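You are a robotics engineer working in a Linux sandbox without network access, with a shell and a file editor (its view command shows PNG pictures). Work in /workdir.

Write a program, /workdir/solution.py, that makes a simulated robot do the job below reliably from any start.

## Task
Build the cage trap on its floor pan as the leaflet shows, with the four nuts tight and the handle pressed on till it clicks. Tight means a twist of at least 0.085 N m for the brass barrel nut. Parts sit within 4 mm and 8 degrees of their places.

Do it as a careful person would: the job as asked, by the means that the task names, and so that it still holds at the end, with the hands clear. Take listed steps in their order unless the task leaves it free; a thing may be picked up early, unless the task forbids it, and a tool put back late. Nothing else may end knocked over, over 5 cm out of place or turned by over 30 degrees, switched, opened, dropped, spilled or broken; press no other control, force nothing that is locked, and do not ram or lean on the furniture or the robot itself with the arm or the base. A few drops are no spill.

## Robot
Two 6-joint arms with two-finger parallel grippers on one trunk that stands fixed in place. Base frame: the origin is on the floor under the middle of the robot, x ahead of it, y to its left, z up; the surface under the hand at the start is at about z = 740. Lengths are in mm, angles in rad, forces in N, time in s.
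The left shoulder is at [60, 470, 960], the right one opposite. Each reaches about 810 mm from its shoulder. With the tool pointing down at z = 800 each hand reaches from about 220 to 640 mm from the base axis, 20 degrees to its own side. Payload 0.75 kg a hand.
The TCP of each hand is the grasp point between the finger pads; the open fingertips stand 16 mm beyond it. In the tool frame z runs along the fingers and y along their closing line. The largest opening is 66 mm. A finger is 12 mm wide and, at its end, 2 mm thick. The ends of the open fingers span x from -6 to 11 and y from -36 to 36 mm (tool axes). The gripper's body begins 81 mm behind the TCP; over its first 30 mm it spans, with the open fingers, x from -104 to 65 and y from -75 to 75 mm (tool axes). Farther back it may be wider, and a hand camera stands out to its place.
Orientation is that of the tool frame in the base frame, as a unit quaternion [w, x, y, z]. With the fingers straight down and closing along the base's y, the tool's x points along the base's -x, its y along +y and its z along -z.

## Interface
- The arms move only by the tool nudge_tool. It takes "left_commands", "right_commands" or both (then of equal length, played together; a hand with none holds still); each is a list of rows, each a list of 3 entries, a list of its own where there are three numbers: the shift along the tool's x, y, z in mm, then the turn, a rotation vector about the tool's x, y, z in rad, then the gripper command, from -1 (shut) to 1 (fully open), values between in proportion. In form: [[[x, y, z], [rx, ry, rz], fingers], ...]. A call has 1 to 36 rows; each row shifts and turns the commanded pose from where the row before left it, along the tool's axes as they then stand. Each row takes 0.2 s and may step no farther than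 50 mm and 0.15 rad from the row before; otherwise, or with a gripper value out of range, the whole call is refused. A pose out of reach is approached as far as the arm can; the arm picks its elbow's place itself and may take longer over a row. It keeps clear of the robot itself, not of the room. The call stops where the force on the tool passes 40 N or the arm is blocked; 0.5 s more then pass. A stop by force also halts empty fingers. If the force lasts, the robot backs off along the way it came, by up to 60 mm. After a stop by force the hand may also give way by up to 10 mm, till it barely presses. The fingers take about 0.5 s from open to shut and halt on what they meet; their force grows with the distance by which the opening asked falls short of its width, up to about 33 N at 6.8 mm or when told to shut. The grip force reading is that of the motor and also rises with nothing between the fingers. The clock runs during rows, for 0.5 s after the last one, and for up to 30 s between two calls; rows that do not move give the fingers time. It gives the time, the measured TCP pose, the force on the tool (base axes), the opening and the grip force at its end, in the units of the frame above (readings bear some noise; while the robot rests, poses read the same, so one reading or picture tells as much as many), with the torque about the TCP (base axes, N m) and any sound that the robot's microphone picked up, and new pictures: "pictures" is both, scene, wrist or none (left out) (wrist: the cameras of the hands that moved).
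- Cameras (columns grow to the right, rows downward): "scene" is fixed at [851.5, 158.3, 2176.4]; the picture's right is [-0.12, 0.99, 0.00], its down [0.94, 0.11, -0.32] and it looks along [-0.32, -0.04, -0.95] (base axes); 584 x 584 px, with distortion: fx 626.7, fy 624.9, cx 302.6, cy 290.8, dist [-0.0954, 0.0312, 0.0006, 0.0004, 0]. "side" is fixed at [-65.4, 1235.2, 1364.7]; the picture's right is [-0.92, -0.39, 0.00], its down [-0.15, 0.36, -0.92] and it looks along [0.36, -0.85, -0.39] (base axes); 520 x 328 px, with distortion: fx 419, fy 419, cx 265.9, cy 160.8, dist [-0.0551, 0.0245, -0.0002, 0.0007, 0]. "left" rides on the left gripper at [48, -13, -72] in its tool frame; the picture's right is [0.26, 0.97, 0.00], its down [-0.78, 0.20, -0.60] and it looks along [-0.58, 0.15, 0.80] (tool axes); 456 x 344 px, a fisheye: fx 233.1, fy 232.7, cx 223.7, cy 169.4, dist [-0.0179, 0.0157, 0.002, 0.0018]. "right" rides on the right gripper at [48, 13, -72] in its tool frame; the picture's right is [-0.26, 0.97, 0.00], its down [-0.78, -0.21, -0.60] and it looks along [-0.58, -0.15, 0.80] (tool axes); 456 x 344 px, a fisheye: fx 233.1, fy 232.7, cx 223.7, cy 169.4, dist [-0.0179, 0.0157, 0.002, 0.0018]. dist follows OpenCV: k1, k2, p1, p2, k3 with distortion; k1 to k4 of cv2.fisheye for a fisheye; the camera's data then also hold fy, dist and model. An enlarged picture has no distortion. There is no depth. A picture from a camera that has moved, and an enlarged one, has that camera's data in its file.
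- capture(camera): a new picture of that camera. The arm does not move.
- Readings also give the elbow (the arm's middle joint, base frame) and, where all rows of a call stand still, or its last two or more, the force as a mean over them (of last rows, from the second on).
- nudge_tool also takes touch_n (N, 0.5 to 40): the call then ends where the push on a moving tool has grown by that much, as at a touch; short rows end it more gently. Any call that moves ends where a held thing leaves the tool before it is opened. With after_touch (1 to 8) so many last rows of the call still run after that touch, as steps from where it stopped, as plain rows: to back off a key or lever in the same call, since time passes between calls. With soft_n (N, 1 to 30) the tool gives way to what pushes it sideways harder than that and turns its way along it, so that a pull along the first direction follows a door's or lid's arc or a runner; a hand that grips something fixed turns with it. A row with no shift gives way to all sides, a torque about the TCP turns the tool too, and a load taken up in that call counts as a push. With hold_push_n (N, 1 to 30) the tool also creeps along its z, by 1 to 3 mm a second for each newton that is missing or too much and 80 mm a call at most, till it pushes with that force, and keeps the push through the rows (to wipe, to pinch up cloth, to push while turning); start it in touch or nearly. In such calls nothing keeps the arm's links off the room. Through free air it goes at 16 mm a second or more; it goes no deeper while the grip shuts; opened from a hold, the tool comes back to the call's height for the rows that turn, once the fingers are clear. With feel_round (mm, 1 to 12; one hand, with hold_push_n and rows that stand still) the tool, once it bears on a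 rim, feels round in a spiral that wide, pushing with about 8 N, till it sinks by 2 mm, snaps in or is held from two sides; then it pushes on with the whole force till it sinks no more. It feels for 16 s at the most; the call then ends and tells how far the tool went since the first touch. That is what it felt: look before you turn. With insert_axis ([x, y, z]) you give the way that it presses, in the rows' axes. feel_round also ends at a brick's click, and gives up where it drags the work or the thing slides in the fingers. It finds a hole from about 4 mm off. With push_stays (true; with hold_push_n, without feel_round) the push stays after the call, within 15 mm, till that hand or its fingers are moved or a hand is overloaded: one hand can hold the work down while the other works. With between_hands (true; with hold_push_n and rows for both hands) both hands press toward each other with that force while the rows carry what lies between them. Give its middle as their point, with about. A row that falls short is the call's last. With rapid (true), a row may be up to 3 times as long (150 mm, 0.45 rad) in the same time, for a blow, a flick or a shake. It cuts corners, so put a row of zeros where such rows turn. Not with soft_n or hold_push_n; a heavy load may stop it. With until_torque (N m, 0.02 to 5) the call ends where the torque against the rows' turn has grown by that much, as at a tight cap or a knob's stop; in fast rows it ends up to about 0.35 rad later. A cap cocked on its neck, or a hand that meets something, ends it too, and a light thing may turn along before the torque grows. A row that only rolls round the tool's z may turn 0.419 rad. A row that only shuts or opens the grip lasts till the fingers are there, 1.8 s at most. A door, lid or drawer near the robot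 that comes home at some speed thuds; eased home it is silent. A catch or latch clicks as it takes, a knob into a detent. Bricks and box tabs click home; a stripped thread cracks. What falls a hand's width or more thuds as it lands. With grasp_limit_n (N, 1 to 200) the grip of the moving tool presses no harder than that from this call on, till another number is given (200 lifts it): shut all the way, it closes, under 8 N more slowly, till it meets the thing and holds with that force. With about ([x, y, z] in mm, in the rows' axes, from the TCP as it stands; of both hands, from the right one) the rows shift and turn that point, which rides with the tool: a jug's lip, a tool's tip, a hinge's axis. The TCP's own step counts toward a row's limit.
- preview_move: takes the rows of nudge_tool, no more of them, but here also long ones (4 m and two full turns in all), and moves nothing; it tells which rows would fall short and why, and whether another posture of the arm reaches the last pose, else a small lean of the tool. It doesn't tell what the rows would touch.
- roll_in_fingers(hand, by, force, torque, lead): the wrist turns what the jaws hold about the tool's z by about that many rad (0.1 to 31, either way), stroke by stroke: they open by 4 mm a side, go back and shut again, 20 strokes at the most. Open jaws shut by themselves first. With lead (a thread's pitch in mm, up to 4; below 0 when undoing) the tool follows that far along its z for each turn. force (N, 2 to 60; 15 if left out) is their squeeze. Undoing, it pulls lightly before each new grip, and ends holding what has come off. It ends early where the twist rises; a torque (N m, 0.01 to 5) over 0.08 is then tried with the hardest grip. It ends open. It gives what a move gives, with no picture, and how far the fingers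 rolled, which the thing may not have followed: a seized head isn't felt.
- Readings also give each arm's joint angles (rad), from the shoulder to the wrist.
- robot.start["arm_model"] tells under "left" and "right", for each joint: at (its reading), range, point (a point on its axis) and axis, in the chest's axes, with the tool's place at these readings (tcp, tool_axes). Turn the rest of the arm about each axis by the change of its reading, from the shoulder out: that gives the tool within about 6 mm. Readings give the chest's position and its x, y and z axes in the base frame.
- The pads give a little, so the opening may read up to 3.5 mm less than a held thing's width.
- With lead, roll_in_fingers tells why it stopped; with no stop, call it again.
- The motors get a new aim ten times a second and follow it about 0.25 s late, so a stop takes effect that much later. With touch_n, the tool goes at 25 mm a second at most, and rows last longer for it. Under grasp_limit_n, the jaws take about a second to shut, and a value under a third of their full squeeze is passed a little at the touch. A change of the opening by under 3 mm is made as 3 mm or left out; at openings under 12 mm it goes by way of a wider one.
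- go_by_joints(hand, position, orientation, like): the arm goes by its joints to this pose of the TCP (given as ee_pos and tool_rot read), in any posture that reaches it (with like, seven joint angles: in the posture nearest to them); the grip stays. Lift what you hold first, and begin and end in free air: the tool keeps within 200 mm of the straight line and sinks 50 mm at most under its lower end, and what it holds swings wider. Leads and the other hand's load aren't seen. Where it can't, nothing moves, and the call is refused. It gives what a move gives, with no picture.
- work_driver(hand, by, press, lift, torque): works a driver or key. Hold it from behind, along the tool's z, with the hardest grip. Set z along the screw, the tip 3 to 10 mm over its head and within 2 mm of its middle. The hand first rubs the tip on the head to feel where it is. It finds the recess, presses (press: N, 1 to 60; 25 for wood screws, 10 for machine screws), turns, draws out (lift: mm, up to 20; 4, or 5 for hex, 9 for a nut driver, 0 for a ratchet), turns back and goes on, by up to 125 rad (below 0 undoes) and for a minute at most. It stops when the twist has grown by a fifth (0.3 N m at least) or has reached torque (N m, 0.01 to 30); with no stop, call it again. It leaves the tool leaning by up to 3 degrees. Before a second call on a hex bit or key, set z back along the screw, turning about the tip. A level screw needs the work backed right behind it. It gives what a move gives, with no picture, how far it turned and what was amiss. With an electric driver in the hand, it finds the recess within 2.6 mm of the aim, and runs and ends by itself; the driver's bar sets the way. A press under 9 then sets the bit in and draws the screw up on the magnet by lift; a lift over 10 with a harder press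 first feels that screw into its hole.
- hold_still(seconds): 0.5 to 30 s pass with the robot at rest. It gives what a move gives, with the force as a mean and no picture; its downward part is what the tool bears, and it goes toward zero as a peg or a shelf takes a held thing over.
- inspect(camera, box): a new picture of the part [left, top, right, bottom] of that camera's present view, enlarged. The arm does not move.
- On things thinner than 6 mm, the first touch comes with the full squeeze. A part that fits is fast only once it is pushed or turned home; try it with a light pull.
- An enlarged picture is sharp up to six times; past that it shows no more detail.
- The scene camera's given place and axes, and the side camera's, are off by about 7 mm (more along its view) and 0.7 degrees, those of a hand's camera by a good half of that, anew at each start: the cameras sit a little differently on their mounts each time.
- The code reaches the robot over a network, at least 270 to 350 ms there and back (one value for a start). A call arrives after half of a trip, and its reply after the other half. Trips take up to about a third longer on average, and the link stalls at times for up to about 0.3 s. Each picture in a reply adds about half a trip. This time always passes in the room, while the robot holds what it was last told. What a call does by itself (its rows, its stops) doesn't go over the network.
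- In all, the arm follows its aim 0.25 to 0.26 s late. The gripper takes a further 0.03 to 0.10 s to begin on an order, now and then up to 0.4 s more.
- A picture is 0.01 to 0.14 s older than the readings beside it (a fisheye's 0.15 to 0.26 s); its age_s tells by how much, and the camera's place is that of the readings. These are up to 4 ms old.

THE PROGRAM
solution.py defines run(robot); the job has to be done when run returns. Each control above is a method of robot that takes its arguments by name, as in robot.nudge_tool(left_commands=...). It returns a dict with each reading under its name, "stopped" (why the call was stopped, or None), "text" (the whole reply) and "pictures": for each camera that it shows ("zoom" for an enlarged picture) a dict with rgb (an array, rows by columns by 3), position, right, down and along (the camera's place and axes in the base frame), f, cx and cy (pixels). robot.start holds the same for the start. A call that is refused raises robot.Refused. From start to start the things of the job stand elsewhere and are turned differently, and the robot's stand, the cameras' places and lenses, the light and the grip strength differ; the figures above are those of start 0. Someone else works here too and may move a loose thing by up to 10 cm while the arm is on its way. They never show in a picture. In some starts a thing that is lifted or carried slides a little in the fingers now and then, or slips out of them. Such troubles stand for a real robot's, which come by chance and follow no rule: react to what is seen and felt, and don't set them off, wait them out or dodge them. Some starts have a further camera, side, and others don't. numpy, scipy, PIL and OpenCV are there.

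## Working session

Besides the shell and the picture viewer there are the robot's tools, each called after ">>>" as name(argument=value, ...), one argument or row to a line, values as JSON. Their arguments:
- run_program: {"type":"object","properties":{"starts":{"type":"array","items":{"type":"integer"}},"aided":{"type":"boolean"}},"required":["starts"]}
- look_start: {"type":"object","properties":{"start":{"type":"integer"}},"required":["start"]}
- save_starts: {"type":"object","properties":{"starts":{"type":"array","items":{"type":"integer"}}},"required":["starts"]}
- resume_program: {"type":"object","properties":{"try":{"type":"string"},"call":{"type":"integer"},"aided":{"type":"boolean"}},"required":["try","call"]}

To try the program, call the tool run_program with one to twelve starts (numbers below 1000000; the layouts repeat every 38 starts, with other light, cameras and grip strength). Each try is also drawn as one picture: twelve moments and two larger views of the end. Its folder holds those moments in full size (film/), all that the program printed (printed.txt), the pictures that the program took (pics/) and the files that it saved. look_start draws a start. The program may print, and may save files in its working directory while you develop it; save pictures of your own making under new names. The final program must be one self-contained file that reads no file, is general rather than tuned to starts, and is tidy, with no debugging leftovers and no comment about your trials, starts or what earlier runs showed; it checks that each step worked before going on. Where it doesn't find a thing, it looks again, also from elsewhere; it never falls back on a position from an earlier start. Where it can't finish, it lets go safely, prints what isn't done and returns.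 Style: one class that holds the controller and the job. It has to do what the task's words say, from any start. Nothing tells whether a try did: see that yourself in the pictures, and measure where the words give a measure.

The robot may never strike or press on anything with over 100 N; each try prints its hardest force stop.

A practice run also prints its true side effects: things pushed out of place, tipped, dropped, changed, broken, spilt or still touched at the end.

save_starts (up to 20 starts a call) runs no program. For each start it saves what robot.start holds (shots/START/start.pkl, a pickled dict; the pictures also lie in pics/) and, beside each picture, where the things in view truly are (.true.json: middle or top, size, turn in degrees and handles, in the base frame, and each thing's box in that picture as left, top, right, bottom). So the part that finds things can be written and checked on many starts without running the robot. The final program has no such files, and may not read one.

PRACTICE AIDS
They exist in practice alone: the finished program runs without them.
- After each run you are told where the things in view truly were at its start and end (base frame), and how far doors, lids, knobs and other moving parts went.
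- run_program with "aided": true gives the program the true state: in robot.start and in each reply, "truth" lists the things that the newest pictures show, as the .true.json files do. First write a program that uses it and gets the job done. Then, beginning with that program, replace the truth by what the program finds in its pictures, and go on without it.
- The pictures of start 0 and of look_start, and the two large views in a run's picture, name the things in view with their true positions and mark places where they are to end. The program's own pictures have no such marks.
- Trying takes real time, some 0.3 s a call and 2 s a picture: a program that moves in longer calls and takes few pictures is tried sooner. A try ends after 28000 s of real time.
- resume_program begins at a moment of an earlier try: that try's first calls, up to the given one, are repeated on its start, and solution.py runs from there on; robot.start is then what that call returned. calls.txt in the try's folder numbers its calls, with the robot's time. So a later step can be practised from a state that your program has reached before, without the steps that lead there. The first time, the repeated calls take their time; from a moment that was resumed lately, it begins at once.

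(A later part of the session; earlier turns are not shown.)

```bash
cd /workdir; cat src/g_plan.py src/h_job.py
```

```text
    # ------------------------------------------------------------ planning

    def holder(self, part):
        return next((arm for arm in self.arms if arm.held is part), None)

    @staticmethod
    def stations(tools, lift):
        """The tool's poses on its way in to a grip, and up again with the part."""
        return np.stack([tools @ rise(-BACK), tools @ rise(-BACK / 3), tools, rise(lift / 3) @ tools, rise(lift) @ tools])

    @staticmethod
    def lift(place):
        return 0 if place.aloft else place.entry + HOVER

    @staticmethod
    def goals(seat):
        """The places at which a part may be let go so as to end in a seat."""
        return [Record(pose=rise(drop) @ seat.pose @ like, entry=seat.entry - drop, aloft=False, drop=drop,
                       cost=drop / 8, seat=seat) for like in seat.shape.likes for drop in seat.shape.drops]

    def efforts(self, form, places, holds, lean, slack=0.0):
        """How awkward each arm finds each grasp at each place; infinite if it takes more lean or leaves less slack."""
        poses = np.array([hold.pose for hold in holds])
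        tools = np.array([place.pose for place in places])[:, None] @ poses
        entries, costs = np.transpose([(place.entry, place.cost) for place in places])[..., None]
        off_centre = norm((apply(poses, PINCH) - form.middle)[:, :2], axis=1)
        costs = costs + [hold.cost for hold in holds] + off_centre / 100 + tools[..., Z, Z] + 1
        efforts = np.full((2,) + costs.shape, np.inf)
        some = (tools[..., Z, :3] @ skin(PALM, 999).T).min(-1) + tools[..., Z, 3] > TABLE
        for arm, effort in zip(self.arms * int(some.any()), efforts):
            stations = np.stack([tools[some], (rise(entries + 4) @ tools)[some]])
            leeway = self.leeway(self.solve(arm, stations, lean)).min(0)
            strain = 0.15 / np.clip(leeway + 0.05, 0.05, 0.6) + shortfall(inv(arm.base) @ stations).max(0).clip(0) / 4
            effort[some] = np.where(leeway > slack, costs[some] + strain, np.inf)
        return efforts

    def fits(self, arm, form, place, hold, play, solids):
        """Whether the arm has room among solids to take or leave a part at a place, its jaws this much wider."""
        postures = self.solve(arm, self.stations(place.pose @ hold.pose, self.lift(place)))
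        throat = apply(self.tool(arm, postures[2]), THROAT * [1, hold.width + play, 1])
        return self.leeway(postures).min() > -0.01 and distance(solids, throat, 3.0).min() > 2 and all(
            self.clearance(arm, some, solids + placed(place.pose, form.solids), hold.width + play, limit=1).min()
            > hold.room - self.daring for some in (postures[2], postures))

    def can_pass(self, form, place, *grips):
        """Whether two arms can hold a part at once, and each come and go, without touching."""
        for moving, still in itertools.permutations(grips):
            solids = self.arm_solids(still.arm, self.solve(still.arm, place.pose @ still.hold.pose), still.hold.width)
            if not self.fits(moving.arm, form, place, moving.hold, 20, grown(solids, 4)):
                return False
        return True

    def stopovers(self, part, count=120):
        """Random free places where a part can change its grasp: on the board, or in the air between the arms."""
        draw, form, solids = self.random.uniform, part.shape, self.kit_solids(part)[1:]
        headings, middle = turn(Z, draw(0, 2 * np.pi, count)), (self.arms[0].base + self.arms[1].base)[:3, 3] / 2
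        tilts = turn(Y, draw(-2, 2, count) * (np.arange(count) % 2)) @ turn(Z, draw(0, 2 * np.pi, count))
        flying = shift(middle + draw((230, -130, 20), (390, 130, 110), (count, 3))) @ headings @ tilts @ shift(-form.middle)
        standing = shift(draw((-175, -400, 0), (-20, 210, 0), (count, 3))) @ headings
        kinds = [(flying, True, 0, 40)] + [(standing, False, 0, 14)] * (not form.slotted)
        if side := np.round(part.pose[Z, X]) * (not form.slotted):
            kinds.append((standing @ rise(2 - (side * form.corners[:, X]).min()) @ turn(Y, -side * np.pi / 2), False, 2, 20))
        return [Record(pose=pose, entry=0, aloft=aloft, drop=drop, seat=None, cost=least / gap + drop)
                for poses, aloft, drop, least in kinds for pose in poses
                if (gap := distance(solids, apply(pose, form.skin[::1 + len(form.skin) // 400]), 50.0).min()) > least]

    def improvise(self, arm, part, solids, holds):
        """Grasps for a part that lies cramped or far away: some of one width, shifted and skewed bit by bit till they fit."""
        solids, limits = solids + placed(part.pose, part.shape.solids), np.array([4, 2, 3.5, 0.5, 0.2, 0.4])
        poses, draw = part.pose @ np.array([hold.pose for hold in holds]), self.random.uniform

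        def rate(picks, steps):
            """The score and the room of each varied grasp."""
            tools = poses[picks] @ motion(steps * limits, PINCH)
            postures = self.solve(arm, self.stations(tools, self.lift(part))[[0, 1, 2, 4]])
            lack = shortfall(inv(arm.base) @ tools).clip(0) + 100 * (0.01 - self.leeway(postures).min(0)).clip(0)
            room, near = np.full(lack.shape, -99.0), lack < 20
            if near.any():
                room[near] = np.min([self.clearance(arm, some[near], solids, holds[0].width + min(PLAYS), 1)
                                     for some in postures], 0)
            return np.c_[room.clip(max=1) - lack - 0.5 * (steps ** 2).sum(1), room]

        picks, steps = self.random.integers(len(holds), size=40000), draw(-1, 1, (40000, 6)) * draw(0, 1.5, (40000, 1)).clip(0, 1)
        kept = np.argsort(shortfall(inv(arm.base) @ poses[picks] @ motion(steps * limits, PINCH)).clip(0))[:900]
        picks, steps, ratings = picks[kept], steps[kept], rate(picks[kept], steps[kept])
        for size in np.geomspace(0.3, 0.03, 14):
            order = np.argsort(-ratings[:, 0])
            distinct = order[np.sort(np.unique(picks[order], return_index=True)[1])[:8]]
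            kept = np.r_[distinct, order[:10]]
            parents = np.tile(kept, 7)
            tries = np.clip(steps[parents] + self.random.normal(0, size, (len(parents), 6)), -1, 1)
            ratings = np.r_[ratings[kept], rate(picks[parents], tries)]
            picks, steps = picks[np.r_[kept, parents]], np.r_[steps[kept], tries]
        for pick, step, room in zip(picks[:len(distinct)], steps, (ratings[:, 1] - 0.8).clip(-6, 0)):
            hold = holds[pick]
            askew = varied(hold, pose=hold.pose @ motion(step * limits, PINCH), room=room,
                           cost=hold.cost + 3 * step @ step - 2 * room)
            yield varied(askew, pose=hold.pose @ motion(step * limits * IN_PADS, PINCH), approach=askew)

    def plan(self, part, goals, detour=3.0, makeshifts=None):
        """A part's next move toward one of the goals, or None; it goes to a stopover if that saves this much effort."""
        form, holder, solids, room = part.shape, self.holder(part), self.kit_solids(part) + self.scenery, {}
        holds = form.grasps + ([varied(form.grasps[0], pose=inv(holder.grip), width=holder.width, room=-1)]
                               if holder else makeshifts or [])
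        if holder:
            starts = np.full((2, len(holds), 1), np.inf)
            starts[int(holder is self.arms[1]), -1] = 0
        else:
            starts = self.efforts(form, [part], list(map(approach, holds)), LEAN)[:, 0, :, None] + list(PLAYS.values())
        starts += self.whim * self.random.random((2, len(holds), 1))
        ends = self.efforts(form, goals, holds, form.lean).transpose(0, 2, 1)

        def has_room(a, hold, place, play):
            key = (a, play, hold.width, *(place.pose @ hold.pose).round(2).flat)
            if key not in room:
                room[key] = self.fits(self.arms[a], form, place, hold, play, solids)
            return room[key]

        @functools.cache
        def can_start(a, g, p):
            return holder or has_room(a, approach(holds[g]), part, list(PLAYS)[p])

        def can_end(a, g, k):
            return has_room(a, holds[g], goals[k], 10)

        def grips(costs, works, count):
            """The easiest grip that works, or so many of them, above all those that suit the way the part lies."""
            found, tools = {}, part.pose @ np.array([hold.pose for hold in holds])[:, None]
            luck = self.random.exponential(1.5, (2, len(holds), 1)) + 8 * abs(tools[..., Z, Y]) + tools[..., Z, Z].clip(-0.6)
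            for a, g, k in ranked(costs + (count > 1) * luck):
                if len(found) < count and (a, g) not in found and works(a, g, k):
                    found[a, g] = Record(arm=self.arms[a], hold=holds[g], cost=costs[a, g, k])
            return list(found.values())

        first = grips(starts, can_start, 1)
        if makeshifts is None and not (first and first[0].cost < 6):
            kinds = [list(kind) for _, kind in itertools.groupby(form.grasps, lambda hold: hold.width)]
            return self.plan(part, goals, detour, [hold for arm in self.arms for kind in kinds
                                                   for hold in self.improvise(arm, part, solids, kind)])
        last = first and grips(ends, can_end, 1)
        if not last:
            return None
        direct = next((Record(part=part, arm=self.arms[a], hold=holds[g], place=goals[k], cost=starts[a, g, p] + ends[a, g, k])
                       for a, g, p, k in ranked(starts[..., None] + ends[:, :, None])
                       if can_start(a, g, p) and can_end(a, g, k)), None)
        cost = first[0].cost + last[0].cost + detour
        if direct and direct.cost < cost:
            return direct
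        move = self.plan_stopover(part, grips(starts, can_start, 70), grips(ends, can_end, 70), solids)
        return varied(move, cost=cost) if move else direct

    def plan_stopover(self, part, firsts, seconds, solids):
        """The move to the best place where one of the first grips can change to one of the second, or None."""
        form, places, legs, hands, sides = part.shape, self.stopovers(part), [], [], []
        for grips in (firsts, seconds):
            holds = [grip.hold for grip in grips]
            sides.append(np.array([int(grip.arm is self.arms[1]) for grip in grips]))
            legs.append(self.efforts(form, places, holds, 0, 0.15)[sides[-1], :, np.arange(len(grips))].T
                        + [2 * grip.cost for grip in grips])
            hands.append(apply(np.array([hold.pose for hold in holds]), PINCH - grid([0], [0], (0, 40, 110))))
        gaps = (norm(hands[0][:, None] - hands[1], axis=-1) / (22, 55, 150)).min(-1)
        costs = legs[0][:, :, None] + legs[1][:, None]
        costs[[place.aloft for place in places]] += np.where((gaps > 1) & (sides[0][:, None] != sides[1]), 4 / (1 + gaps), np.inf)

        @functools.cache
        def has_room(v, leg, k):
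            grip = (firsts, seconds)[leg][k]
            return self.fits(grip.arm, form, places[v], grip.hold, 16, solids)

        passes = ((places[v], firsts[g], seconds[h]) for v, g, h in ranked(costs + self.random.exponential(1, costs.shape))[:20000]
                  if has_room(v, 0, g) and has_room(v, 1, h))
        for place, first, second in itertools.islice(passes, 1500):
            if not place.aloft or self.can_pass(form, place, first, second):
                return Record(part=part, arm=first.arm, hold=first.hold, place=place, next_hold=second.hold)
        return None

    def plan_aside(self, part):
        """The next move that brings a part to a handy place: back into its rack, or onto the board before the pan."""
        places = [place for place in self.stopovers(part, 400)
                  if not (place.aloft or place.drop) and place.pose[X, 3] < -125 and place.pose[Y, 3] < 50][:40]
        return self.plan(part, places + [varied(part.home, seat=None)] if part.home else places, 10)

    # ------------------------------------------------------------ handling

    def make_way(self, arm, postures):
        """Parks the other arm if it is idle and near these postures."""
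        other = self.other(arm)
        if not other.held and self.clearance(arm, postures, self.arm_solids(other), WIDE, 21, True).min() < 20:
            self.park(other)

    def take(self, arm, part, hold):
        """Looks at a part from close by, then shuts the fingers on it."""
        giver, solids, expected = self.holder(part), self.kit_solids(part) + self.scenery, part.pose @ approach(hold).pose
        play = next((play for play in PLAYS if self.fits(arm, part.shape, part, approach(hold), play, solids)), 12)
        postures = self.solve(arm, self.stations(expected, 0))
        self.make_way(arm, postures)
        self.travel(arm, postures[0], hold.width + play)
        if giver:
            self.gauge(giver)
        else:
            self.locate(part, [arm])
        goal = part.pose @ approach(hold).pose
        if not (is_near(expected, goal, 3, 0.05) or is_near(expected, goal, 10, 0.15)
                and self.fits(arm, part.shape, part, varied(approach(hold), room=approach(hold).room - 2), play, solids)):
            raise RuntimeError(f"the {part.shape.name} has shifted")
        self.glide(arm, goal @ rise(-25))
        self.glide(arm, goal, 10)
        self.settle(arm, goal, 1.6)
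        self.shut(arm, hold.width, part.shape.squeeze)
        # The pads centre and square the part; it keeps only its offset in their plane.
        offset = between(shift(PINCH), inv(self.tool(arm)) @ goal @ shift(PINCH)) * IN_PADS
        arm.held, arm.grip, arm.width = part, motion(offset, PINCH) @ inv(hold.pose), hold.width

    def locate(self, part, cameras):
        """Measures where a resting part is, and forgets its place if it is gone."""
        in_slot = spread([1, 2, 0.3], [0.05, 0.005, 0.015], part.pose)
        priors = (in_slot, in_slot) if part.shape.slotted and part.entry else (self.resting_prior(part.pose), SHOVE)
        if not self.observe(part, cameras, *priors):
            part.pose, part.entry = None, 0
            raise RuntimeError(f"the {part.shape.name} is not where it was")

    def gauge(self, arm):
        """Measures how the held part sits in the fingers, and tells whether it has stayed put there."""
        part, tool, before = arm.held, self.tool(arm), arm.grip
        if not self.observe(part, self.arms, spread([1.5, 0.5, 1.5], [0.008, 0.04, 0.012], tool),
                            spread([7, 0, 7], [0, 0.2, 0], tool), apply(tool, PINCH)):
            raise RuntimeError(f"the {part.shape.name} is not to be seen in the {arm.name} hand")
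        arm.grip = inv(self.tool(arm)) @ part.pose
        return is_near(inv(before), inv(arm.grip), 3.5, 0.08)

    def feel_round(self, arm, goal, radius):
        """Circles and twists the held part a little round a pose, so that it finds its way in."""
        phase = np.linspace(0, 1, 14)[1:]
        angle = self.random.uniform(0, 2 * np.pi) + 13 * phase
< truncated lines 236-252 >
...@ inv(arm.grip)
        self.glide(arm, tools[0], 8)
        if place.entry:
            self.settle(arm, tools[0], np.array([1, 1, 2.5]) + 0.5 * form.slotted, apply(arm.grip, form.corners[::2]))
        if form.slotted:
            self.follow(arm, self.solve(arm, tools[1:]), touching=True)

    def lower(self, arm, place):
        """Lowers the held part into its place, feeling round where it sticks."""
        part, form, grip, stalls, inside = arm.held, arm.held.shape, arm.grip, 0, place.entry < 13

        def heights():
            return (apply(part.pose, form.corners) - apply(place.pose, form.corners))[:, Z]

        def is_inside():
            self.gauge(arm)
            play = 3.5 if heights().mean() < place.entry - 6 else 11
            if np.ptp(heights()) > 8 + 100 * form.lean or not is_near(
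                    rise(heights().mean()) @ place.pose, part.pose, play, 0.1 + form.lean):
                raise RuntimeError(f"the {form.name} has missed its way in")
            if norm((arm.grip - grip)[:3, Z]) > 0.25:
                raise RuntimeError(f"the {form.name} has turned in the fingers")
            return heights().max() < place.entry - 3

        while heights().mean() > 2.2:
            inside = inside or (heights().mean() < place.entry - 6 and is_inside())
            stride = 15 if inside and place.entry > 20 else 6
            aim = max(heights().mean() - stride, 0 if place.drop else -2.8)
            self.glide(arm, rise(aim) @ place.pose @ inv(arm.grip), 8, touching=True)
            if heights().mean() > max(aim + (5 if stride > 6 and aim > 0 else 2.8), 2.2):
                stalls += 1
                if stalls > 7:
                    raise RuntimeError(f"the {form.name} sticks {heights().mean():.0f} mm above its place")
                inside = is_inside() or inside
                if form.slotted:
                    ledge = rise(heights().max()) @ place.pose @ shift([0, (0, 0, 2, -2)[stalls // 2], 0])
                    poses = self.zigzag(form, ledge, (-1) ** stalls, 0.7)
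                    self.follow(arm, self.solve(arm, np.r_[poses[:1], poses] @ inv(arm.grip)), touching=True)
                else:
                    self.feel_round(arm, rise(max(heights().mean() - 3, aim)) @ place.pose, 1.2 + 0.4 * stalls)
        if place.entry and norm(between(place.pose, part.pose)[:2]) > 5.5:
            raise RuntimeError(f"the {form.name} has come down beside its place")

    def put(self, arm, place):
        """Puts the held part into a place, lets go and checks that it is there; one that has slid needs a new plan first."""
        part, entered = arm.held, self.is_entered(arm.held, place)
        postures = self.solve(arm, self.stations(place.pose @ inv(arm.grip), self.lift(place)))
        self.make_way(arm, postures)
        if not entered:
            self.travel(arm, postures[-1])
        self.watch(self.other(arm), apply(part.pose, part.shape.paint), self.tool(arm)[:3, Y], keep_off=postures[:3:2])
        if not self.gauge(arm):
            return
        try:
            if entered:
                self.glide(arm, rise(part.pose[Z, 3] - place.pose[Z, 3]) @ place.pose @ inv(arm.grip), touching=True)
            else:
                self.offer(arm, place)
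            self.clicked = False
            self.lower(arm, place)
            if place.seat and part.shape.name == "handle":
                self.press(arm, place)
                place.seat.part = part
        except RuntimeError:
            self.follow(arm, arm.joints[None], touching=True)
            self.glide(arm, rise(place.pose[Z, 3] + self.lift(place) - part.pose[Z, 3]) @ self.tool(arm), touching=True)
            raise
        self.loosen(arm, arm.width + 10)
        part.pose, part.entry = rise(-place.drop) @ place.pose, place.entry + place.drop
        self.back_off(arm)
        if not self.observe(part, self.arms, spread(1, 0.015), spread([4, 4, 4 + place.drop / 3], 0.1)):
            raise RuntimeError(f"the {part.shape.name} is not to be seen where it was put")
        if place.seat:
            if not is_near(rise(-place.drop) @ place.pose, part.pose, *SEATED):
                raise RuntimeError(f"the {part.shape.name} does not sit as it should")
            place.seat.part = part

    @staticmethod
    def is_entered(part, place):
        """Whether a part is already on the rod or in the grooves that lead to a place."""
        offset = between(place.pose, part.pose)
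        return (norm(offset[:2]) < 2.5 and offset[Z] < place.entry - 8
                and norm(part.pose[:3, Z] - place.pose[:3, Z]) < 0.04)

    def press(self, arm, place):
        """Pushes the held part straight down, harder and harder, till it clicks."""
        for force in (14, 28, 38, 46, 54):  # friction takes over a third of it
            if not self.clicked:
                posture = self.solve(arm, rise(arm.held.pose[Z, 3] - place.pose[Z, 3]) @ place.pose @ inv(arm.grip))
                torque = gravity_torque(posture, -force / 9.81)
                push = np.clip(5 * (torque - gravity_torque(posture, 0)), -1, 1)
                with contextlib.suppress(RuntimeError):  # a stop by force may come with the click
                    self.send(arm, np.linspace(arm.command, posture - SAG * torque - push * STICTION, 4)[1:])
        if not self.clicked:
            raise RuntimeError(f"the {arm.held.shape.name} has not clicked")

    def carry(self, move):
        """Makes a planned move: takes the part up if need be, then puts it down or hands it over."""
        part, arm = move.part, move.arm
        if not arm.held:
            self.take(arm, part, move.hold)
            self.glide(arm, rise(5 if self.is_entered(part, move.place) else self.lift(part)) @ self.tool(arm), touching=True)
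            part.entry = 0
        if move.place.aloft:
            posture = self.solve(arm, move.place.pose @ inv(arm.grip))
            self.make_way(arm, posture)
            self.travel(arm, posture)
            self.take(self.other(arm), part, move.next_hold)
            self.loosen(arm, arm.width + 14)
            self.back_off(arm)
        else:
            self.put(arm, move.place)

    # ------------------------------------------------------------ nuts

    def best_stroke(self, seat):
        """The arm, the grasp and the angles of the clockwise stroke round a nut that turns it fastest."""
        solids, strokes = self.kit_solids() + self.scenery, []
        for arm, hold in itertools.product(self.arms, grasps(14, [(0, 0, 10.5)], [0], 60, depth=1)):
            angles = -np.arange(0, 4 * np.pi, 0.4 / (1 + 2.5 * abs(hold.pose[X, Z])))
            postures = self.solve(arm, seat @ turn(Z, angles) @ hold.pose, 0)
            free = (self.leeway(postures) > 0.08) & (abs(np.diff(postures, axis=0, prepend=9)).max(1) < 0.6)
            if free.any():
                free[free] = self.clearance(arm, postures[free], solids, 26, limit=1) > 0
            for is_free, run in itertools.groupby(range(len(free)), free.__getitem__):
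                if is_free and (span := np.ptp(run := angles[list(run)])) > 0.8:
                    strokes.append((span / (len(run) + 9), arm, hold, run))
        if not strokes:
            raise RuntimeError("no hand can turn the nut")
        return max(strokes, key=lambda stroke: stroke[0])[1:]

    def wring(self, arm, tools):
        """Turns a nut through these tool poses with the hardest grip, and tells whether it has resisted.

        A tight nut shows in the twist about its axis, and in the jaws riding up and down on its knurls.
        """
        self.settle(arm, tools[0], 1.3)
        self.shut(arm, 14, 200)
        twists, openings = [], []
        for tool in tools[1:]:
            self.follow(arm, self.solve(arm, tool)[None], touching=True)
            force, torque = (self.reply[arm.name + key] for key in ("_ft_force", "_wrist_torque"))
            twists.append((torque - np.cross(tool[:3, :3] @ PINCH, force) / 1000)[Z])
            openings.append(arm.opening)
        self.follow(arm, self.solve(arm, tools[-2::-1]), 26)
        return max(twists) > TIGHT and np.ptp(openings) > 0.15 and min(openings) > 11

    def spin(self, arm, tools, sink, height, way):
        """Screws a nut from a height down by a way (mm) with a light grip, in strokes that sink by so much each."""
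        self.settle(arm, rise(max(height, 0)) @ tools[0], 2)
        heights = height - sink * (np.arange(np.ceil(way / sink))[:, None] + np.linspace(0, 1, len(tools)))
        strokes = self.solve(arm, rise(heights.clip(0) - 0.5) @ tools)
        self.follow(arm, np.concatenate([strokes[:, 1:], strokes[:, -2::-1]], 1).reshape(-1, 6),
                    np.tile(np.repeat([0, 26], len(tools) - 1), len(strokes)), touching=True, grasp_limit_n=8)
        self.synchronise(arm, self.at_ease(arm))

    def tighten(self, part, rod):
        """Runs a nut down its rod, then turns it tight."""
        seat = shift([*rod, NUT_SEAT])
        arm, hold, angles = self.best_stroke(seat)
        postures = self.solve(arm, seat @ turn(Z, angles[::2]) @ hold.pose)

        def measure():
            self.observe(part, self.arms, spread([0.4, 0.4, 1.5], 0.01), spread([1, 1, 2], 0))
            return apply(part.pose, part.shape.middle)[Z] - part.shape.middle[Z] - NUT_SEAT

        self.make_way(arm, postures)
        self.travel(arm, self.solve(arm, rise(30) @ self.tool(arm, postures[0])), 26)
        self.watch(self.other(arm), apply(rise(12) @ part.pose, part.shape.corners), np.zeros(3), elevations=(0.1, 0.45),
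                   keep_off=postures)
        height = measure()
        seat[:2, 3] += np.clip(apply(part.pose, part.shape.middle)[:2] - rod, -1.5, 1.5)
        tools = seat @ turn(Z, angles) @ hold.pose
        self.glide(arm, rise(height) @ tools[0], 10)
        datum, way = max(height - THREAD, 0), 0
        for _ in range(9):
            if way < 1.9 and height < 1.6 and self.wring(arm, seat @ turn(Z, angles[0] - np.linspace(0, 0.8, 8)) @ hold.pose):
                self.glide(arm, rise(30) @ self.tool(arm))
                self.synchronise(arm, self.at_ease(arm))
                return
            way = np.clip(height - datum + 0.3, 0.4, 1.9)
            self.spin(arm, tools, np.ptp(angles) * PITCH / (2 * np.pi), height, way)
            height = measure()
        raise RuntimeError("the nut does not get tight")

    # ------------------------------------------------------------ the job

    def prepare(self):
        self.find_jig()
        for arm in self.arms:
            self.calibrate(arm)
            self.park(arm)
        self.survey()

    def is_cut_off(self, part):
        """Whether the trap, once built, would keep the hands from a loose part."""
        if part.home or distance([TRAP], part.pose[None, :3, 3], 150.0)[0] > 140:
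            return False
        seat, scenery = next(seat for seat in self.seats[::-1] if seat.shape is part.shape), self.scenery
        self.scenery = scenery + [TRAP]
        move = self.plan(part, self.goals(seat), makeshifts=[])
        self.scenery = scenery
        return not move or move.cost > 5

    def next_move(self, seat):
        """The move that best brings on the filling of a seat, or clears the way for it."""
        spares = self.spares(seat.shape)
        in_the_way = [arm.held for arm in self.arms if arm.held and arm.held.shape is not seat.shape]
        if seat.shape.name == "corner post" and len(spares) == len(RODS) and seat.moves < 8:
            in_the_way += [part for part in self.spares() if not self.holder(part) and self.is_cut_off(part)]
        held = [part for part in spares if self.holder(part)]
        detour = -10 if held and seat.failures % 4 == 3 and seat.just_failed else 3 + 2 * seat.moves
        for self.daring in (0, 1.5, 3):
            if not held and (move := next(filter(None, map(self.plan_aside, in_the_way)), None)):
                return move
            if moves := list(filter(None, (self.plan(part, self.goals(seat), detour) for part in held or spares))):
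                return min(moves, key=lambda move: move.cost - 9 * self.is_entered(move.part, seat)
                           + 7 * is_upright(move.part.pose))
            if move := next(filter(None, map(self.plan_aside, held or spares)), None):
                return move
        raise RuntimeError(f"there is no way to bring the {seat.shape.name} to its place")

    def advance(self, seat):
        """Takes the next step toward having a seat's part fast in it."""
        self.track_jig()
        if not seat.part:
            self.seek(seat.shape)
            self.carry(self.next_move(seat))
            return
        if seat.shape.name == "nut":
            self.tighten(seat.part, seat.pose[:2, 3])
        seat.done = True

    def recover(self):
        """Takes stock after a failed step: what has left a hand has to be sought anew, and empty hands draw back."""
        for arm in self.arms:
            self.synchronise(arm, self.at_ease(arm))
            if arm.held and arm.opening < max(arm.width - 6, 0.9):
                lost, arm.held = arm.held, None
                lost.pose, lost.entry = lost.pose if self.holder(lost) else None, 0
            if not arm.held and not arm.jaws:
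                self.loosen(arm, arm.opening + 10)
            if not arm.held and self.clearance(arm, arm.joints, self.obstacles(arm), arm.opening)[0] < 8:
                self.back_off(arm)

    def assemble(self):
        """Fills the seats in their order, trying again after whatever goes wrong."""
        while seat := next((seat for seat in self.seats if not seat.done), None):
            if seat.failures > 11 or seat.moves > 16:
                raise RuntimeError(f"the {seat.shape.name} does not get to its place")
            self.whim = 0.5 * seat.failures
            try:
                self.advance(seat)
                seat.moves, seat.just_failed = seat.moves + 1, False
            except RuntimeError as error:
                print(f"Trying again, since {error}.")
                seat.failures, seat.just_failed = seat.failures + 1, True
                with contextlib.suppress(RuntimeError):
                    self.recover()

    def withdraw(self):
        """Sets aside whatever the hands still hold, and brings them clear of the work."""
        for arm in self.arms * 5:
            with contextlib.suppress(RuntimeError, self.robot.Refused):
                self.recover()
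                if arm.held and (move := self.plan_aside(arm.held)):
                    self.carry(move)
                else:
                    self.park(arm)

    def build(self):
        try:
            self.prepare()
            self.assemble()
        except (RuntimeError, self.robot.Refused) as error:
            print(f"Stopped, since {error}. Not done: {', '.join(seat.shape.name for seat in self.seats if not seat.done)}.")
        if self.scenery:
            self.withdraw()


def run(robot):
    TrapBuilder(robot).build()
```

```bash
cd /workdir; sed -n 44,75p src/h_job.py; cat src/c_motion.py
```

```text
        if not self.observe(part, self.arms, spread([1.5, 0.5, 1.5], [0.008, 0.04, 0.012], tool),
                            spread([7, 0, 7], [0, 0.2, 0], tool), apply(tool, PINCH)):
            raise RuntimeError(f"the {part.shape.name} is not to be seen in the {arm.name} hand")
        arm.grip = inv(self.tool(arm)) @ part.pose
        return is_near(inv(before), inv(arm.grip), 3.5, 0.08)

    def feel_round(self, arm, goal, radius):
        """Circles and twists the held part a little round a pose, so that it finds its way in."""
        phase = np.linspace(0, 1, 14)[1:]
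        angle = self.random.uniform(0, 2 * np.pi) + 13 * phase
        twist = np.sin(0.6 * angle) / max(abs(arm.held.shape.corners[:, :2]).max(), 30)
        steps = radius * np.sqrt(abs(np.sin(np.pi * phase)))[:, None] * np.c_[
            np.cos(angle), np.sin(angle), np.zeros((len(phase), 3)), twist]
        self.follow(arm, self.solve(arm, motion(steps, goal[:3, 3]) @ goal @ inv(arm.grip)), touching=True)

    @staticmethod
    def zigzag(form, ledge, side=1, scale=1.0):
        """The poses that take a panel's lower corners past a ledge and into their grooves, one after the other."""
        across, first, second = np.transpose([(-2.5, 4, 14), (-2.5, -0.5, 9.5), (-2.5, -5, 5), (0, -5.5, 4.5),
                                              (2, -6, 4), (2, -6.5, 0), (2, -7, -3.5), (1, -8, -7), (0, -9, -9)])
        return (ledge @ shift(np.c_[side * across, 0 * across, scale * (first + second) / 2])
                @ turn(Y, side * scale * (second - first) / np.ptp(form.corners[:, X])))

    def offer(self, arm, place):
        """Brings the held part to its entry, and a panel on into its grooves."""
        form, entry = arm.held.shape, rise(place.entry) @ place.pose
        tools = (self.zigzag(form, entry) if form.slotted else [rise(3) @ entry]) @ inv(arm.grip)
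        self.glide(arm, tools[0], 8)
        if place.entry:
            self.settle(arm, tools[0], np.array([1, 1, 2.5]) + 0.5 * form.slotted, apply(arm.grip, form.corners[::2]))
        if form.slotted:
            self.follow(arm, self.solve(arm, tools[1:]), touching=True)
class TrapBuilder:
    """The controller and the job. A step that fails raises RuntimeError and is then tried again."""

    def __init__(self, robot):
        self.robot = robot
        self.random = np.random.default_rng(0)
        self.jig = Record(shape=jig(), pose=np.eye(4))
        self.parts, self.seats = [], []
        for form, homes, seats in leaflet():
            self.parts += [varied(home or site(0, 0, 0), shape=form, pose=home and home.pose, home=home) for home in homes]
            self.seats += [varied(seat, shape=form, part=None, done=False, moves=0, failures=0, just_failed=False) for seat in seats]
        self.scenery, self.clicked, self.searches = [], False, 0
        self.whim = 0.0  # how much chance has a say in the choice of a grasp
        self.daring = 0.0  # how much of the room round the fingers a grasp may do without
        self.finger, self.limbs = finger_skin(), [(link, skin([limb], 30)) for link, limb in LIMBS[1:]]
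        *self.arms, self.scene = self.cameras = [self.new_camera(name) for name in ("left", "right", "scene")]
        self.note(robot.start)

    def new_camera(self, name):
        """A camera as the robot reports it. An arm and the camera on its hand share one record."""
        start = self.robot.start
        picture = start["pictures"][name]
        camera = Record(name=name, moves=name in ("left", "right"), lens=picture, joints=None, sightings=[],
                        nominal_base=self.picture_pose(picture), nominal_mount=np.eye(4), error=np.zeros(18),
                        doubt=np.r_[[15] * 3, [0.02] * 3, [1e-6] * 12], balance=np.ones(3))
        if camera.moves:
            camera.side = 1 if name == "left" else -1
            camera.command = self.joint_reading(camera, start)
            tool = self.shoulder(camera) @ chain(camera.command)[-1]
            camera.nominal_mount, camera.nominal_base = inv(tool) @ camera.nominal_base, self.shoulder(camera)
            camera.doubt = np.r_[[10] * 3, [0.007] * 3, 0.015, 0.012, 0.015, 0.05, 0.04, 0.05, [4] * 3, [0.006] * 3]
            camera.jaws, camera.miss, camera.miss_doubt = WIDE, 0 * MISS_SIZE, np.diag(MISS_SIZE ** 2)
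            camera.palm, camera.held, camera.grip, camera.width = palm_skin(camera.side), None, None, None
        camera.base, camera.mount, camera.zero = camera.nominal_base, camera.nominal_mount, np.zeros(6)
        camera.covariance = np.diag(camera.doubt ** 2)
        return camera

    # ------------------------------------------------------------ readings

    @staticmethod
    def picture_pose(picture):
        pose = shift(picture["position"])
        pose[:3, :3] = Rotation.from_matrix([picture[key] for key in ("right", "down", "along")]).as_matrix().T
        return pose

    def joint_reading(self, arm, reply):
        """An arm's joint angles, fused with its tool's pose since both are rounded."""
        tool = shift(reply[arm.name + "_ee_pos"])
        tool[:3, :3] = Rotation.from_quat(np.roll(reply[arm.name + "_tool_rot"], -1)).as_matrix()
        joints = np.delete(reply[arm.name + "_joint angles"], 2) * [-arm.side, 1, 1, -arm.side, 1, -arm.side]
        frames = self.shoulder(arm) @ chain(joints)
        scale = np.repeat([100, 1], 3)
        slopes, miss = jacobian(frames) / scale, between(frames[-1], tool) / scale
        return joints + np.linalg.solve(slopes @ slopes.T + np.eye(6), slopes @ miss)

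    def note(self, reply):
        self.reply, self.read_at = reply, time.process_time()
        self.clicked |= any(sound in str(reply.get("heard")) for sound in ("snap", "click"))
        for arm in self.arms:
            arm.joints, arm.opening = self.joint_reading(arm, reply), reply[arm.name + "_opening"]
            if arm.held:
                arm.held.pose = self.tool(arm) @ arm.grip

    @staticmethod
    def shoulder(arm):
        """The shoulder in the robot's base frame."""
        return shift([60, 470 * arm.side, 960])

    def other(self, arm):
        return self.arms[arm is self.arms[0]]

    @staticmethod
    def frames(arm, joints=None):
        return arm.base @ chain((arm.joints if joints is None else joints) + arm.zero)

    def tool(self, arm, joints=None):
        return self.frames(arm, joints)[..., -1, :, :]

    @staticmethod
    def solve(arm, tools, lean=LEAN):
        """The joint readings that put the tool at these poses, leaning it if they are too far."""
        return unchain(leaned(inv(arm.base) @ tools, lean)) - arm.zero

    @staticmethod
    def leeway(joints):
        """How far each posture is from the joints' limits and from the hand meeting its own forearm."""
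        fold = 2.2 - 0.47 * np.clip(1.5 * np.cos(joints[..., 5] - np.pi) - 0.2, 0, 1) - joints[..., 4]
        return np.minimum(np.minimum(joints - JOINT_LOW, JOINT_HIGH - joints).min(-1), fold)

    # ------------------------------------------------------------ collisions

    def arm_solids(self, arm, joints=None, opening=None, lens=True):
        frames = self.frames(arm, joints)
        hand = PALM + LENS[arm.side] * lens + finger_solids(arm.opening if opening is None else opening)
        return placed(frames[-1], hand) + [placed(frames[link], [limb])[0] for link, limb in LIMBS]

    def kit_solids(self, *without):
        bodies = [body for body in [self.jig] + self.parts
                  if body.pose is not None and not any(body is each for each in without)]
        return [each for body in bodies for each in placed(body.pose, body.shape.solids)]

    def obstacles(self, arm, *without):
        return self.kit_solids(arm.held, *without) + self.scenery + self.arm_solids(self.other(arm))

    def hand_points(self, arm, opening):
        """Points on the hand for each opening, and the gap that each point has to keep: least at the fingertips."""
        points = np.concatenate([self.finger * [1, -1, 1], self.finger, arm.palm])
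        travel = np.repeat([[0, -0.5, 0], [0, 0.5, 0], [0, 0, 0]], [len(self.finger), len(self.finger), len(arm.palm)], 0)
        return points + np.multiply.outer(opening, travel), 0.8 + 0.055 * (16 - points[:, Z])

    def clearance(self, arm, postures, solids, opening, limit=12.0, loaded=False):
        """The room that the arm has in each posture, with or without what it holds. A lack counts least at the fingertips."""
        frames = self.frames(arm, np.atleast_2d(postures))
        groups = [(5, *self.hand_points(arm, opening))] + [(link, points, 15) for link, points in self.limbs]
        groups += [(5, apply(arm.grip, arm.held.shape.skin), 1)] if loaded and arm.held else []
        points = np.concatenate([apply(frames[:, link], local) for link, local, _ in groups], 1)
        gaps = np.concatenate([np.broadcast_to(gap, local.shape[-2]) for _, local, gap in groups])
        room = distance(solids, points.reshape(-1, 3), limit + 15).reshape(len(frames), -1) - gaps
        return np.minimum(room, room * (1 + gaps / 10)).min(1)

    def sweep(self, arm, start, end, step):
        """Postures on the straight way in joint space, about a step (mm at the hand) apart."""
        count = int(2 + abs(end - start) @ [600, 500, 400, 150, 250, 120] / step)
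        return np.linspace(start, end, count)

    def course(self, arm, postures, goal, jaws):
        """How far each posture's tool is from the start and from the goal, and the jaws there: they change halfway."""
        away = norm(self.tool(arm, postures)[:, None, :3, 3] - self.tool(arm, np.array([arm.joints, goal]))[:, :3, 3], axis=2)
        return away, np.where(away[:, 0] < away[:, 1], arm.jaws, arm.jaws if arm.held else jaws)

    def route(self, arm, goal, jaws=WIDE, margin=14.0, attempts=120):
        """Postures that lead round all obstacles to the goal, or None."""
        solids, ends = self.obstacles(arm), np.array([arm.joints, goal])

        def room_at(postures):
            opening = arm.opening if arm.held else self.course(arm, postures, goal, jaws)[1]
            return self.clearance(arm, postures, solids, opening, margin + 1, True)

        end_room = room_at(ends) - 1

        def is_free(start, end):
            postures = self.sweep(arm, start, end, 4)
            needed = np.minimum((end_room + 0.12 * self.course(arm, postures, goal, jaws)[0]).min(1), margin)
            if self.leeway(postures).min() < min(self.leeway(ends).min(), 0) - 0.02:
                return False
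            for stride in (22, 4):
                if ((room := room_at(postures[::stride])) < needed[::stride]).any():
                    return False
            narrow = room.repeat(4)[:len(postures)] < 6
            return not (narrow.any() and (room_at(postures[narrow]) < needed[narrow]).any())

        if is_free(*ends):
            return [goal]
        trees = [[[ends[0]]], [[ends[1]]]]
        for attempt in range(attempts):
            side, scale = attempt % 2, attempt // 2
            branch = trees[side][self.random.integers(len(trees[side])) * (scale > 5)]
            offset = self.random.normal(0, 5 * (scale % 20), 3) + [-12 * (scale % 5), 0, 45 + 40 * (scale % 5)]
            via = self.solve(arm, shift(offset) @ self.tool(arm, branch[-1])) + self.random.normal(0, 0.015 * (scale % 20), 6)
            via = np.clip(via, JOINT_LOW + 0.05, JOINT_HIGH - [0.05, 0.05, 0.05, 0.05, 0.4 * (scale % 2), 0.05])
            if is_free(branch[-1], via):
                trees[side].append(branch + [via])
                for partner in sorted(trees[1 - side], key=lambda other: len(other) + norm(other[-1] - via))[:5]:
                    if is_free(via, partner[-1]):
                        return (branch + [via] + partner[::-1])[::1 - 2 * side][1:]
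        return None

    # ------------------------------------------------------------ motion

    def synchronise(self, arm, joints):
        """Gives the arm an absolute command, from which rows can be reckoned anew."""
        joints = joints.clip(JOINT_LOW - 0.03, JOINT_HIGH + 0.03)
        pose = self.shoulder(arm) @ chain(joints)[-1]
        orientation = np.roll(Rotation.from_matrix(pose[:3, :3]).as_quat(), 1)
        with contextlib.suppress(self.robot.Refused):
            self.note(self.robot.go_by_joints(hand=arm.name, position=pose[:3, 3].tolist(), orientation=orientation.tolist(),
                                              like=list(self.reply[arm.name + "_joint angles"])))
            arm.command = joints

    def at_ease(self, arm):
        """The command that keeps the arm where it is, without pushing."""
        return arm.joints - SAG * self.burden(arm, arm.joints)

    @staticmethod
    def burden(arm, postures):
        return gravity_torque(postures, arm.held.shape.mass if arm.held else 0)

    def send(self, arm, commands, jaws=None, **options):
        """Plays one row for each joint command, with the jaws' opening for each row or for all."""
        tools = chain(np.vstack([arm.command, commands]))[:, -1]
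        steps = between(np.eye(4), inv(tools[:-1]) @ tools[1:]).round(7)
        jaws = np.broadcast_to(arm.jaws if jaws is None else jaws, len(steps))
        rows = [[step[:3].tolist(), step[3:].tolist(), float(2 * gap / WIDE - 1)] for step, gap in zip(steps, jaws)]
        if (norm(steps.reshape(-1, 2, 3), axis=2) > [49, 0.148]).any():
            options["rapid"] = True
        for first in range(0, len(rows), 36):
            self.note(self.robot.nudge_tool(**{arm.name + "_commands": rows[first:first + 36]}, **options))
            last = min(first + 36, len(rows)) - 1
            arm.command, arm.jaws = commands[last], jaws[last]
            if self.reply["stopped"]:
                reason, arm.command = self.reply["stopped"], arm.joints
                self.synchronise(arm, self.at_ease(arm))
                raise RuntimeError(f"the {arm.name} arm was stopped: {reason}")

    def follow(self, arm, postures, jaws=None, touching=False, rest=False, **options):
        """Moves through the postures, one a row, and stands still wherever the jaws are to change.

        The commands make up for sag, for friction and for the miss, which each free move tells more about.
        """
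        torque = self.burden(arm, postures)
        heading = np.clip(np.diff(postures, axis=0, prepend=[arm.joints]) / LEAST_STEP, -1, 1)
        friction = STICTION + STICTION_GAIN * abs(torque)
        effects = np.concatenate([inv(jacobian(chain(postures.clip(JOINT_LOW, JOINT_HIGH)))),
                                  [np.eye(6)] * len(postures), heading[:, None] * np.eye(6)], 1)
        memory = MISS_MEMORY ** np.arange(1, len(postures) + 1)[:, None]
        commands = postures - SAG * torque + heading * friction - np.einsum("nk,nkj->nj", memory * arm.miss, effects)
        arm.miss = memory[-1] * arm.miss
        arm.miss_doubt = np.outer(memory[-1], memory[-1]) * arm.miss_doubt + np.diag((1 - memory[-1] ** 2) * MISS_SIZE ** 2)

        jaws = np.broadcast_to(arm.jaws if jaws is None else jaws, len(postures))
        pauses = np.flatnonzero(np.r_[np.diff(jaws, prepend=arm.jaws), rest])
        self.send(arm, np.insert(commands, pauses, np.vstack([arm.command, commands])[pauses], 0),
                  np.insert(jaws, pauses, jaws.take(pauses, mode="clip")), **options)
        if not touching:
            self.expect(arm, postures[-1], 16)
            effect, noise = effects[-1], 0.0007 + (1 - abs(heading[-1])) * friction[-1]
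            gain = arm.miss_doubt @ effect @ inv(effect.T @ arm.miss_doubt @ effect + np.diag(noise ** 2))
            arm.miss += gain @ (arm.joints - postures[-1])
            arm.miss_doubt -= gain @ effect.T @ arm.miss_doubt

    def expect(self, arm, posture, mm):
        if not is_near(self.tool(arm), self.tool(arm, posture), mm, 0.1):
            raise RuntimeError(f"the {arm.name} hand is held up")

    def paced(self, arm, postures, mm, rad):
        """A dense path resampled to rows of at most this shift and turn, easing in and out."""
        tools = self.tool(arm, postures)
        steps = between(tools[:-1], tools[1:])
        rows = np.max([norm(steps[:, :3], axis=1) / mm, norm(steps[:, 3:], axis=1) / rad,
                       abs(np.diff(postures, axis=0)).max(1) / (2 * rad)], 0)
        clock = np.r_[0, np.cumsum(rows + 1e-6)]
        count = np.arange(np.ceil(clock[-1] + 1.2) if clock[-1] > 0.3 else 1)
        ticks = np.cumsum(np.minimum(np.minimum(0.6 + count, 0.4 + 0.4 * count[::-1]), 1))
        return np.stack([np.interp(ticks / ticks[-1] * clock[-1], clock, column) for column in postures.T], 1)

    def travel(self, arm, goal, jaws=WIDE, margin=14.0):
        """Moves through free air to a posture and comes to rest; the other arm makes way if need be."""
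        other, stops = self.other(arm), self.route(arm, goal, jaws, margin)
        if stops is None and not other.held and (way := self.route(other, self.lookout(other))):
            self.traverse(other, way)
            stops = self.route(arm, goal, jaws, margin)
        if stops is None:
            raise RuntimeError(f"the {arm.name} arm has no free way")
        self.traverse(arm, stops, jaws)

    def traverse(self, arm, stops, jaws=WIDE):
        way = np.concatenate([self.sweep(arm, a, b, 10) for a, b in itertools.pairwise([arm.joints] + stops)])
        rows = self.paced(arm, way, *((32, 0.16) if arm.held else (45, 0.25)))
        self.follow(arm, rows, self.course(arm, rows, stops[-1], jaws)[1], rest=True)

    def lookout(self, arm):
        """The posture beside the board from which an idle arm's camera overlooks it."""
        return self.solve(arm, shift([-160, 530 * arm.side, 260]) @ turn(Z, -1.5 * arm.side) @ turn(Y, np.pi))

    def park(self, arm):
        if abs(arm.joints - self.lookout(arm)).max() > 0.1:
            self.travel(arm, self.lookout(arm))

    def line(self, arm, goal):
        """The postures on the tool's straight way to a pose."""
        start = self.tool(arm)
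        postures = self.solve(arm, motion(np.linspace(0, 1, 20)[:, None] * between(start, goal), start[:3, 3]) @ start)
        if self.leeway(postures).min() < -0.07 or abs(np.diff(postures, axis=0)).max() > 0.5:
            raise RuntimeError(f"the {arm.name} arm does not reach")
        return postures

    def glide(self, arm, goal, pace=15.0, **options):
        """Moves the tool straight to a pose, by this many mm a row."""
        self.follow(arm, self.paced(arm, self.line(arm, goal), pace, 0.1), **options)

    def settle(self, arm, goal, tolerance, points=PINCH[None]):
        """Corrects the tool's pose a few times, till these of its points are within a tolerance (x, y, z)."""
        for most in (12, 9, 8, 7, 7):
            self.expect(arm, self.solve(arm, goal), most)
            if norm((apply(self.tool(arm), points) - apply(goal, points)) / tolerance, axis=1).max() < 1:
                break
            self.follow(arm, self.solve(arm, goal)[None])

    def shut(self, arm, width, squeeze):
        """Shuts the fingers and checks that they have met something of this width."""
        self.send(arm, arm.command[None], 0, grasp_limit_n=squeeze)
        if not max(width - 5, 0.9) < arm.opening < width + 3:
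            met = arm.opening
            self.loosen(arm, max(width, met) + 10)
            self.back_off(arm)
            raise RuntimeError(f"the {arm.name} hand shut to {met} mm instead of {width} mm")

    def loosen(self, arm, opening):
        """Stops pushing, then opens the fingers."""
        commands, arm.held = np.array([self.at_ease(arm)] * 2), None
        self.send(arm, commands, [arm.jaws, opening])

    def back_off(self, arm):
        self.glide(arm, self.tool(arm) @ rise(-BACK), rest=True)
```

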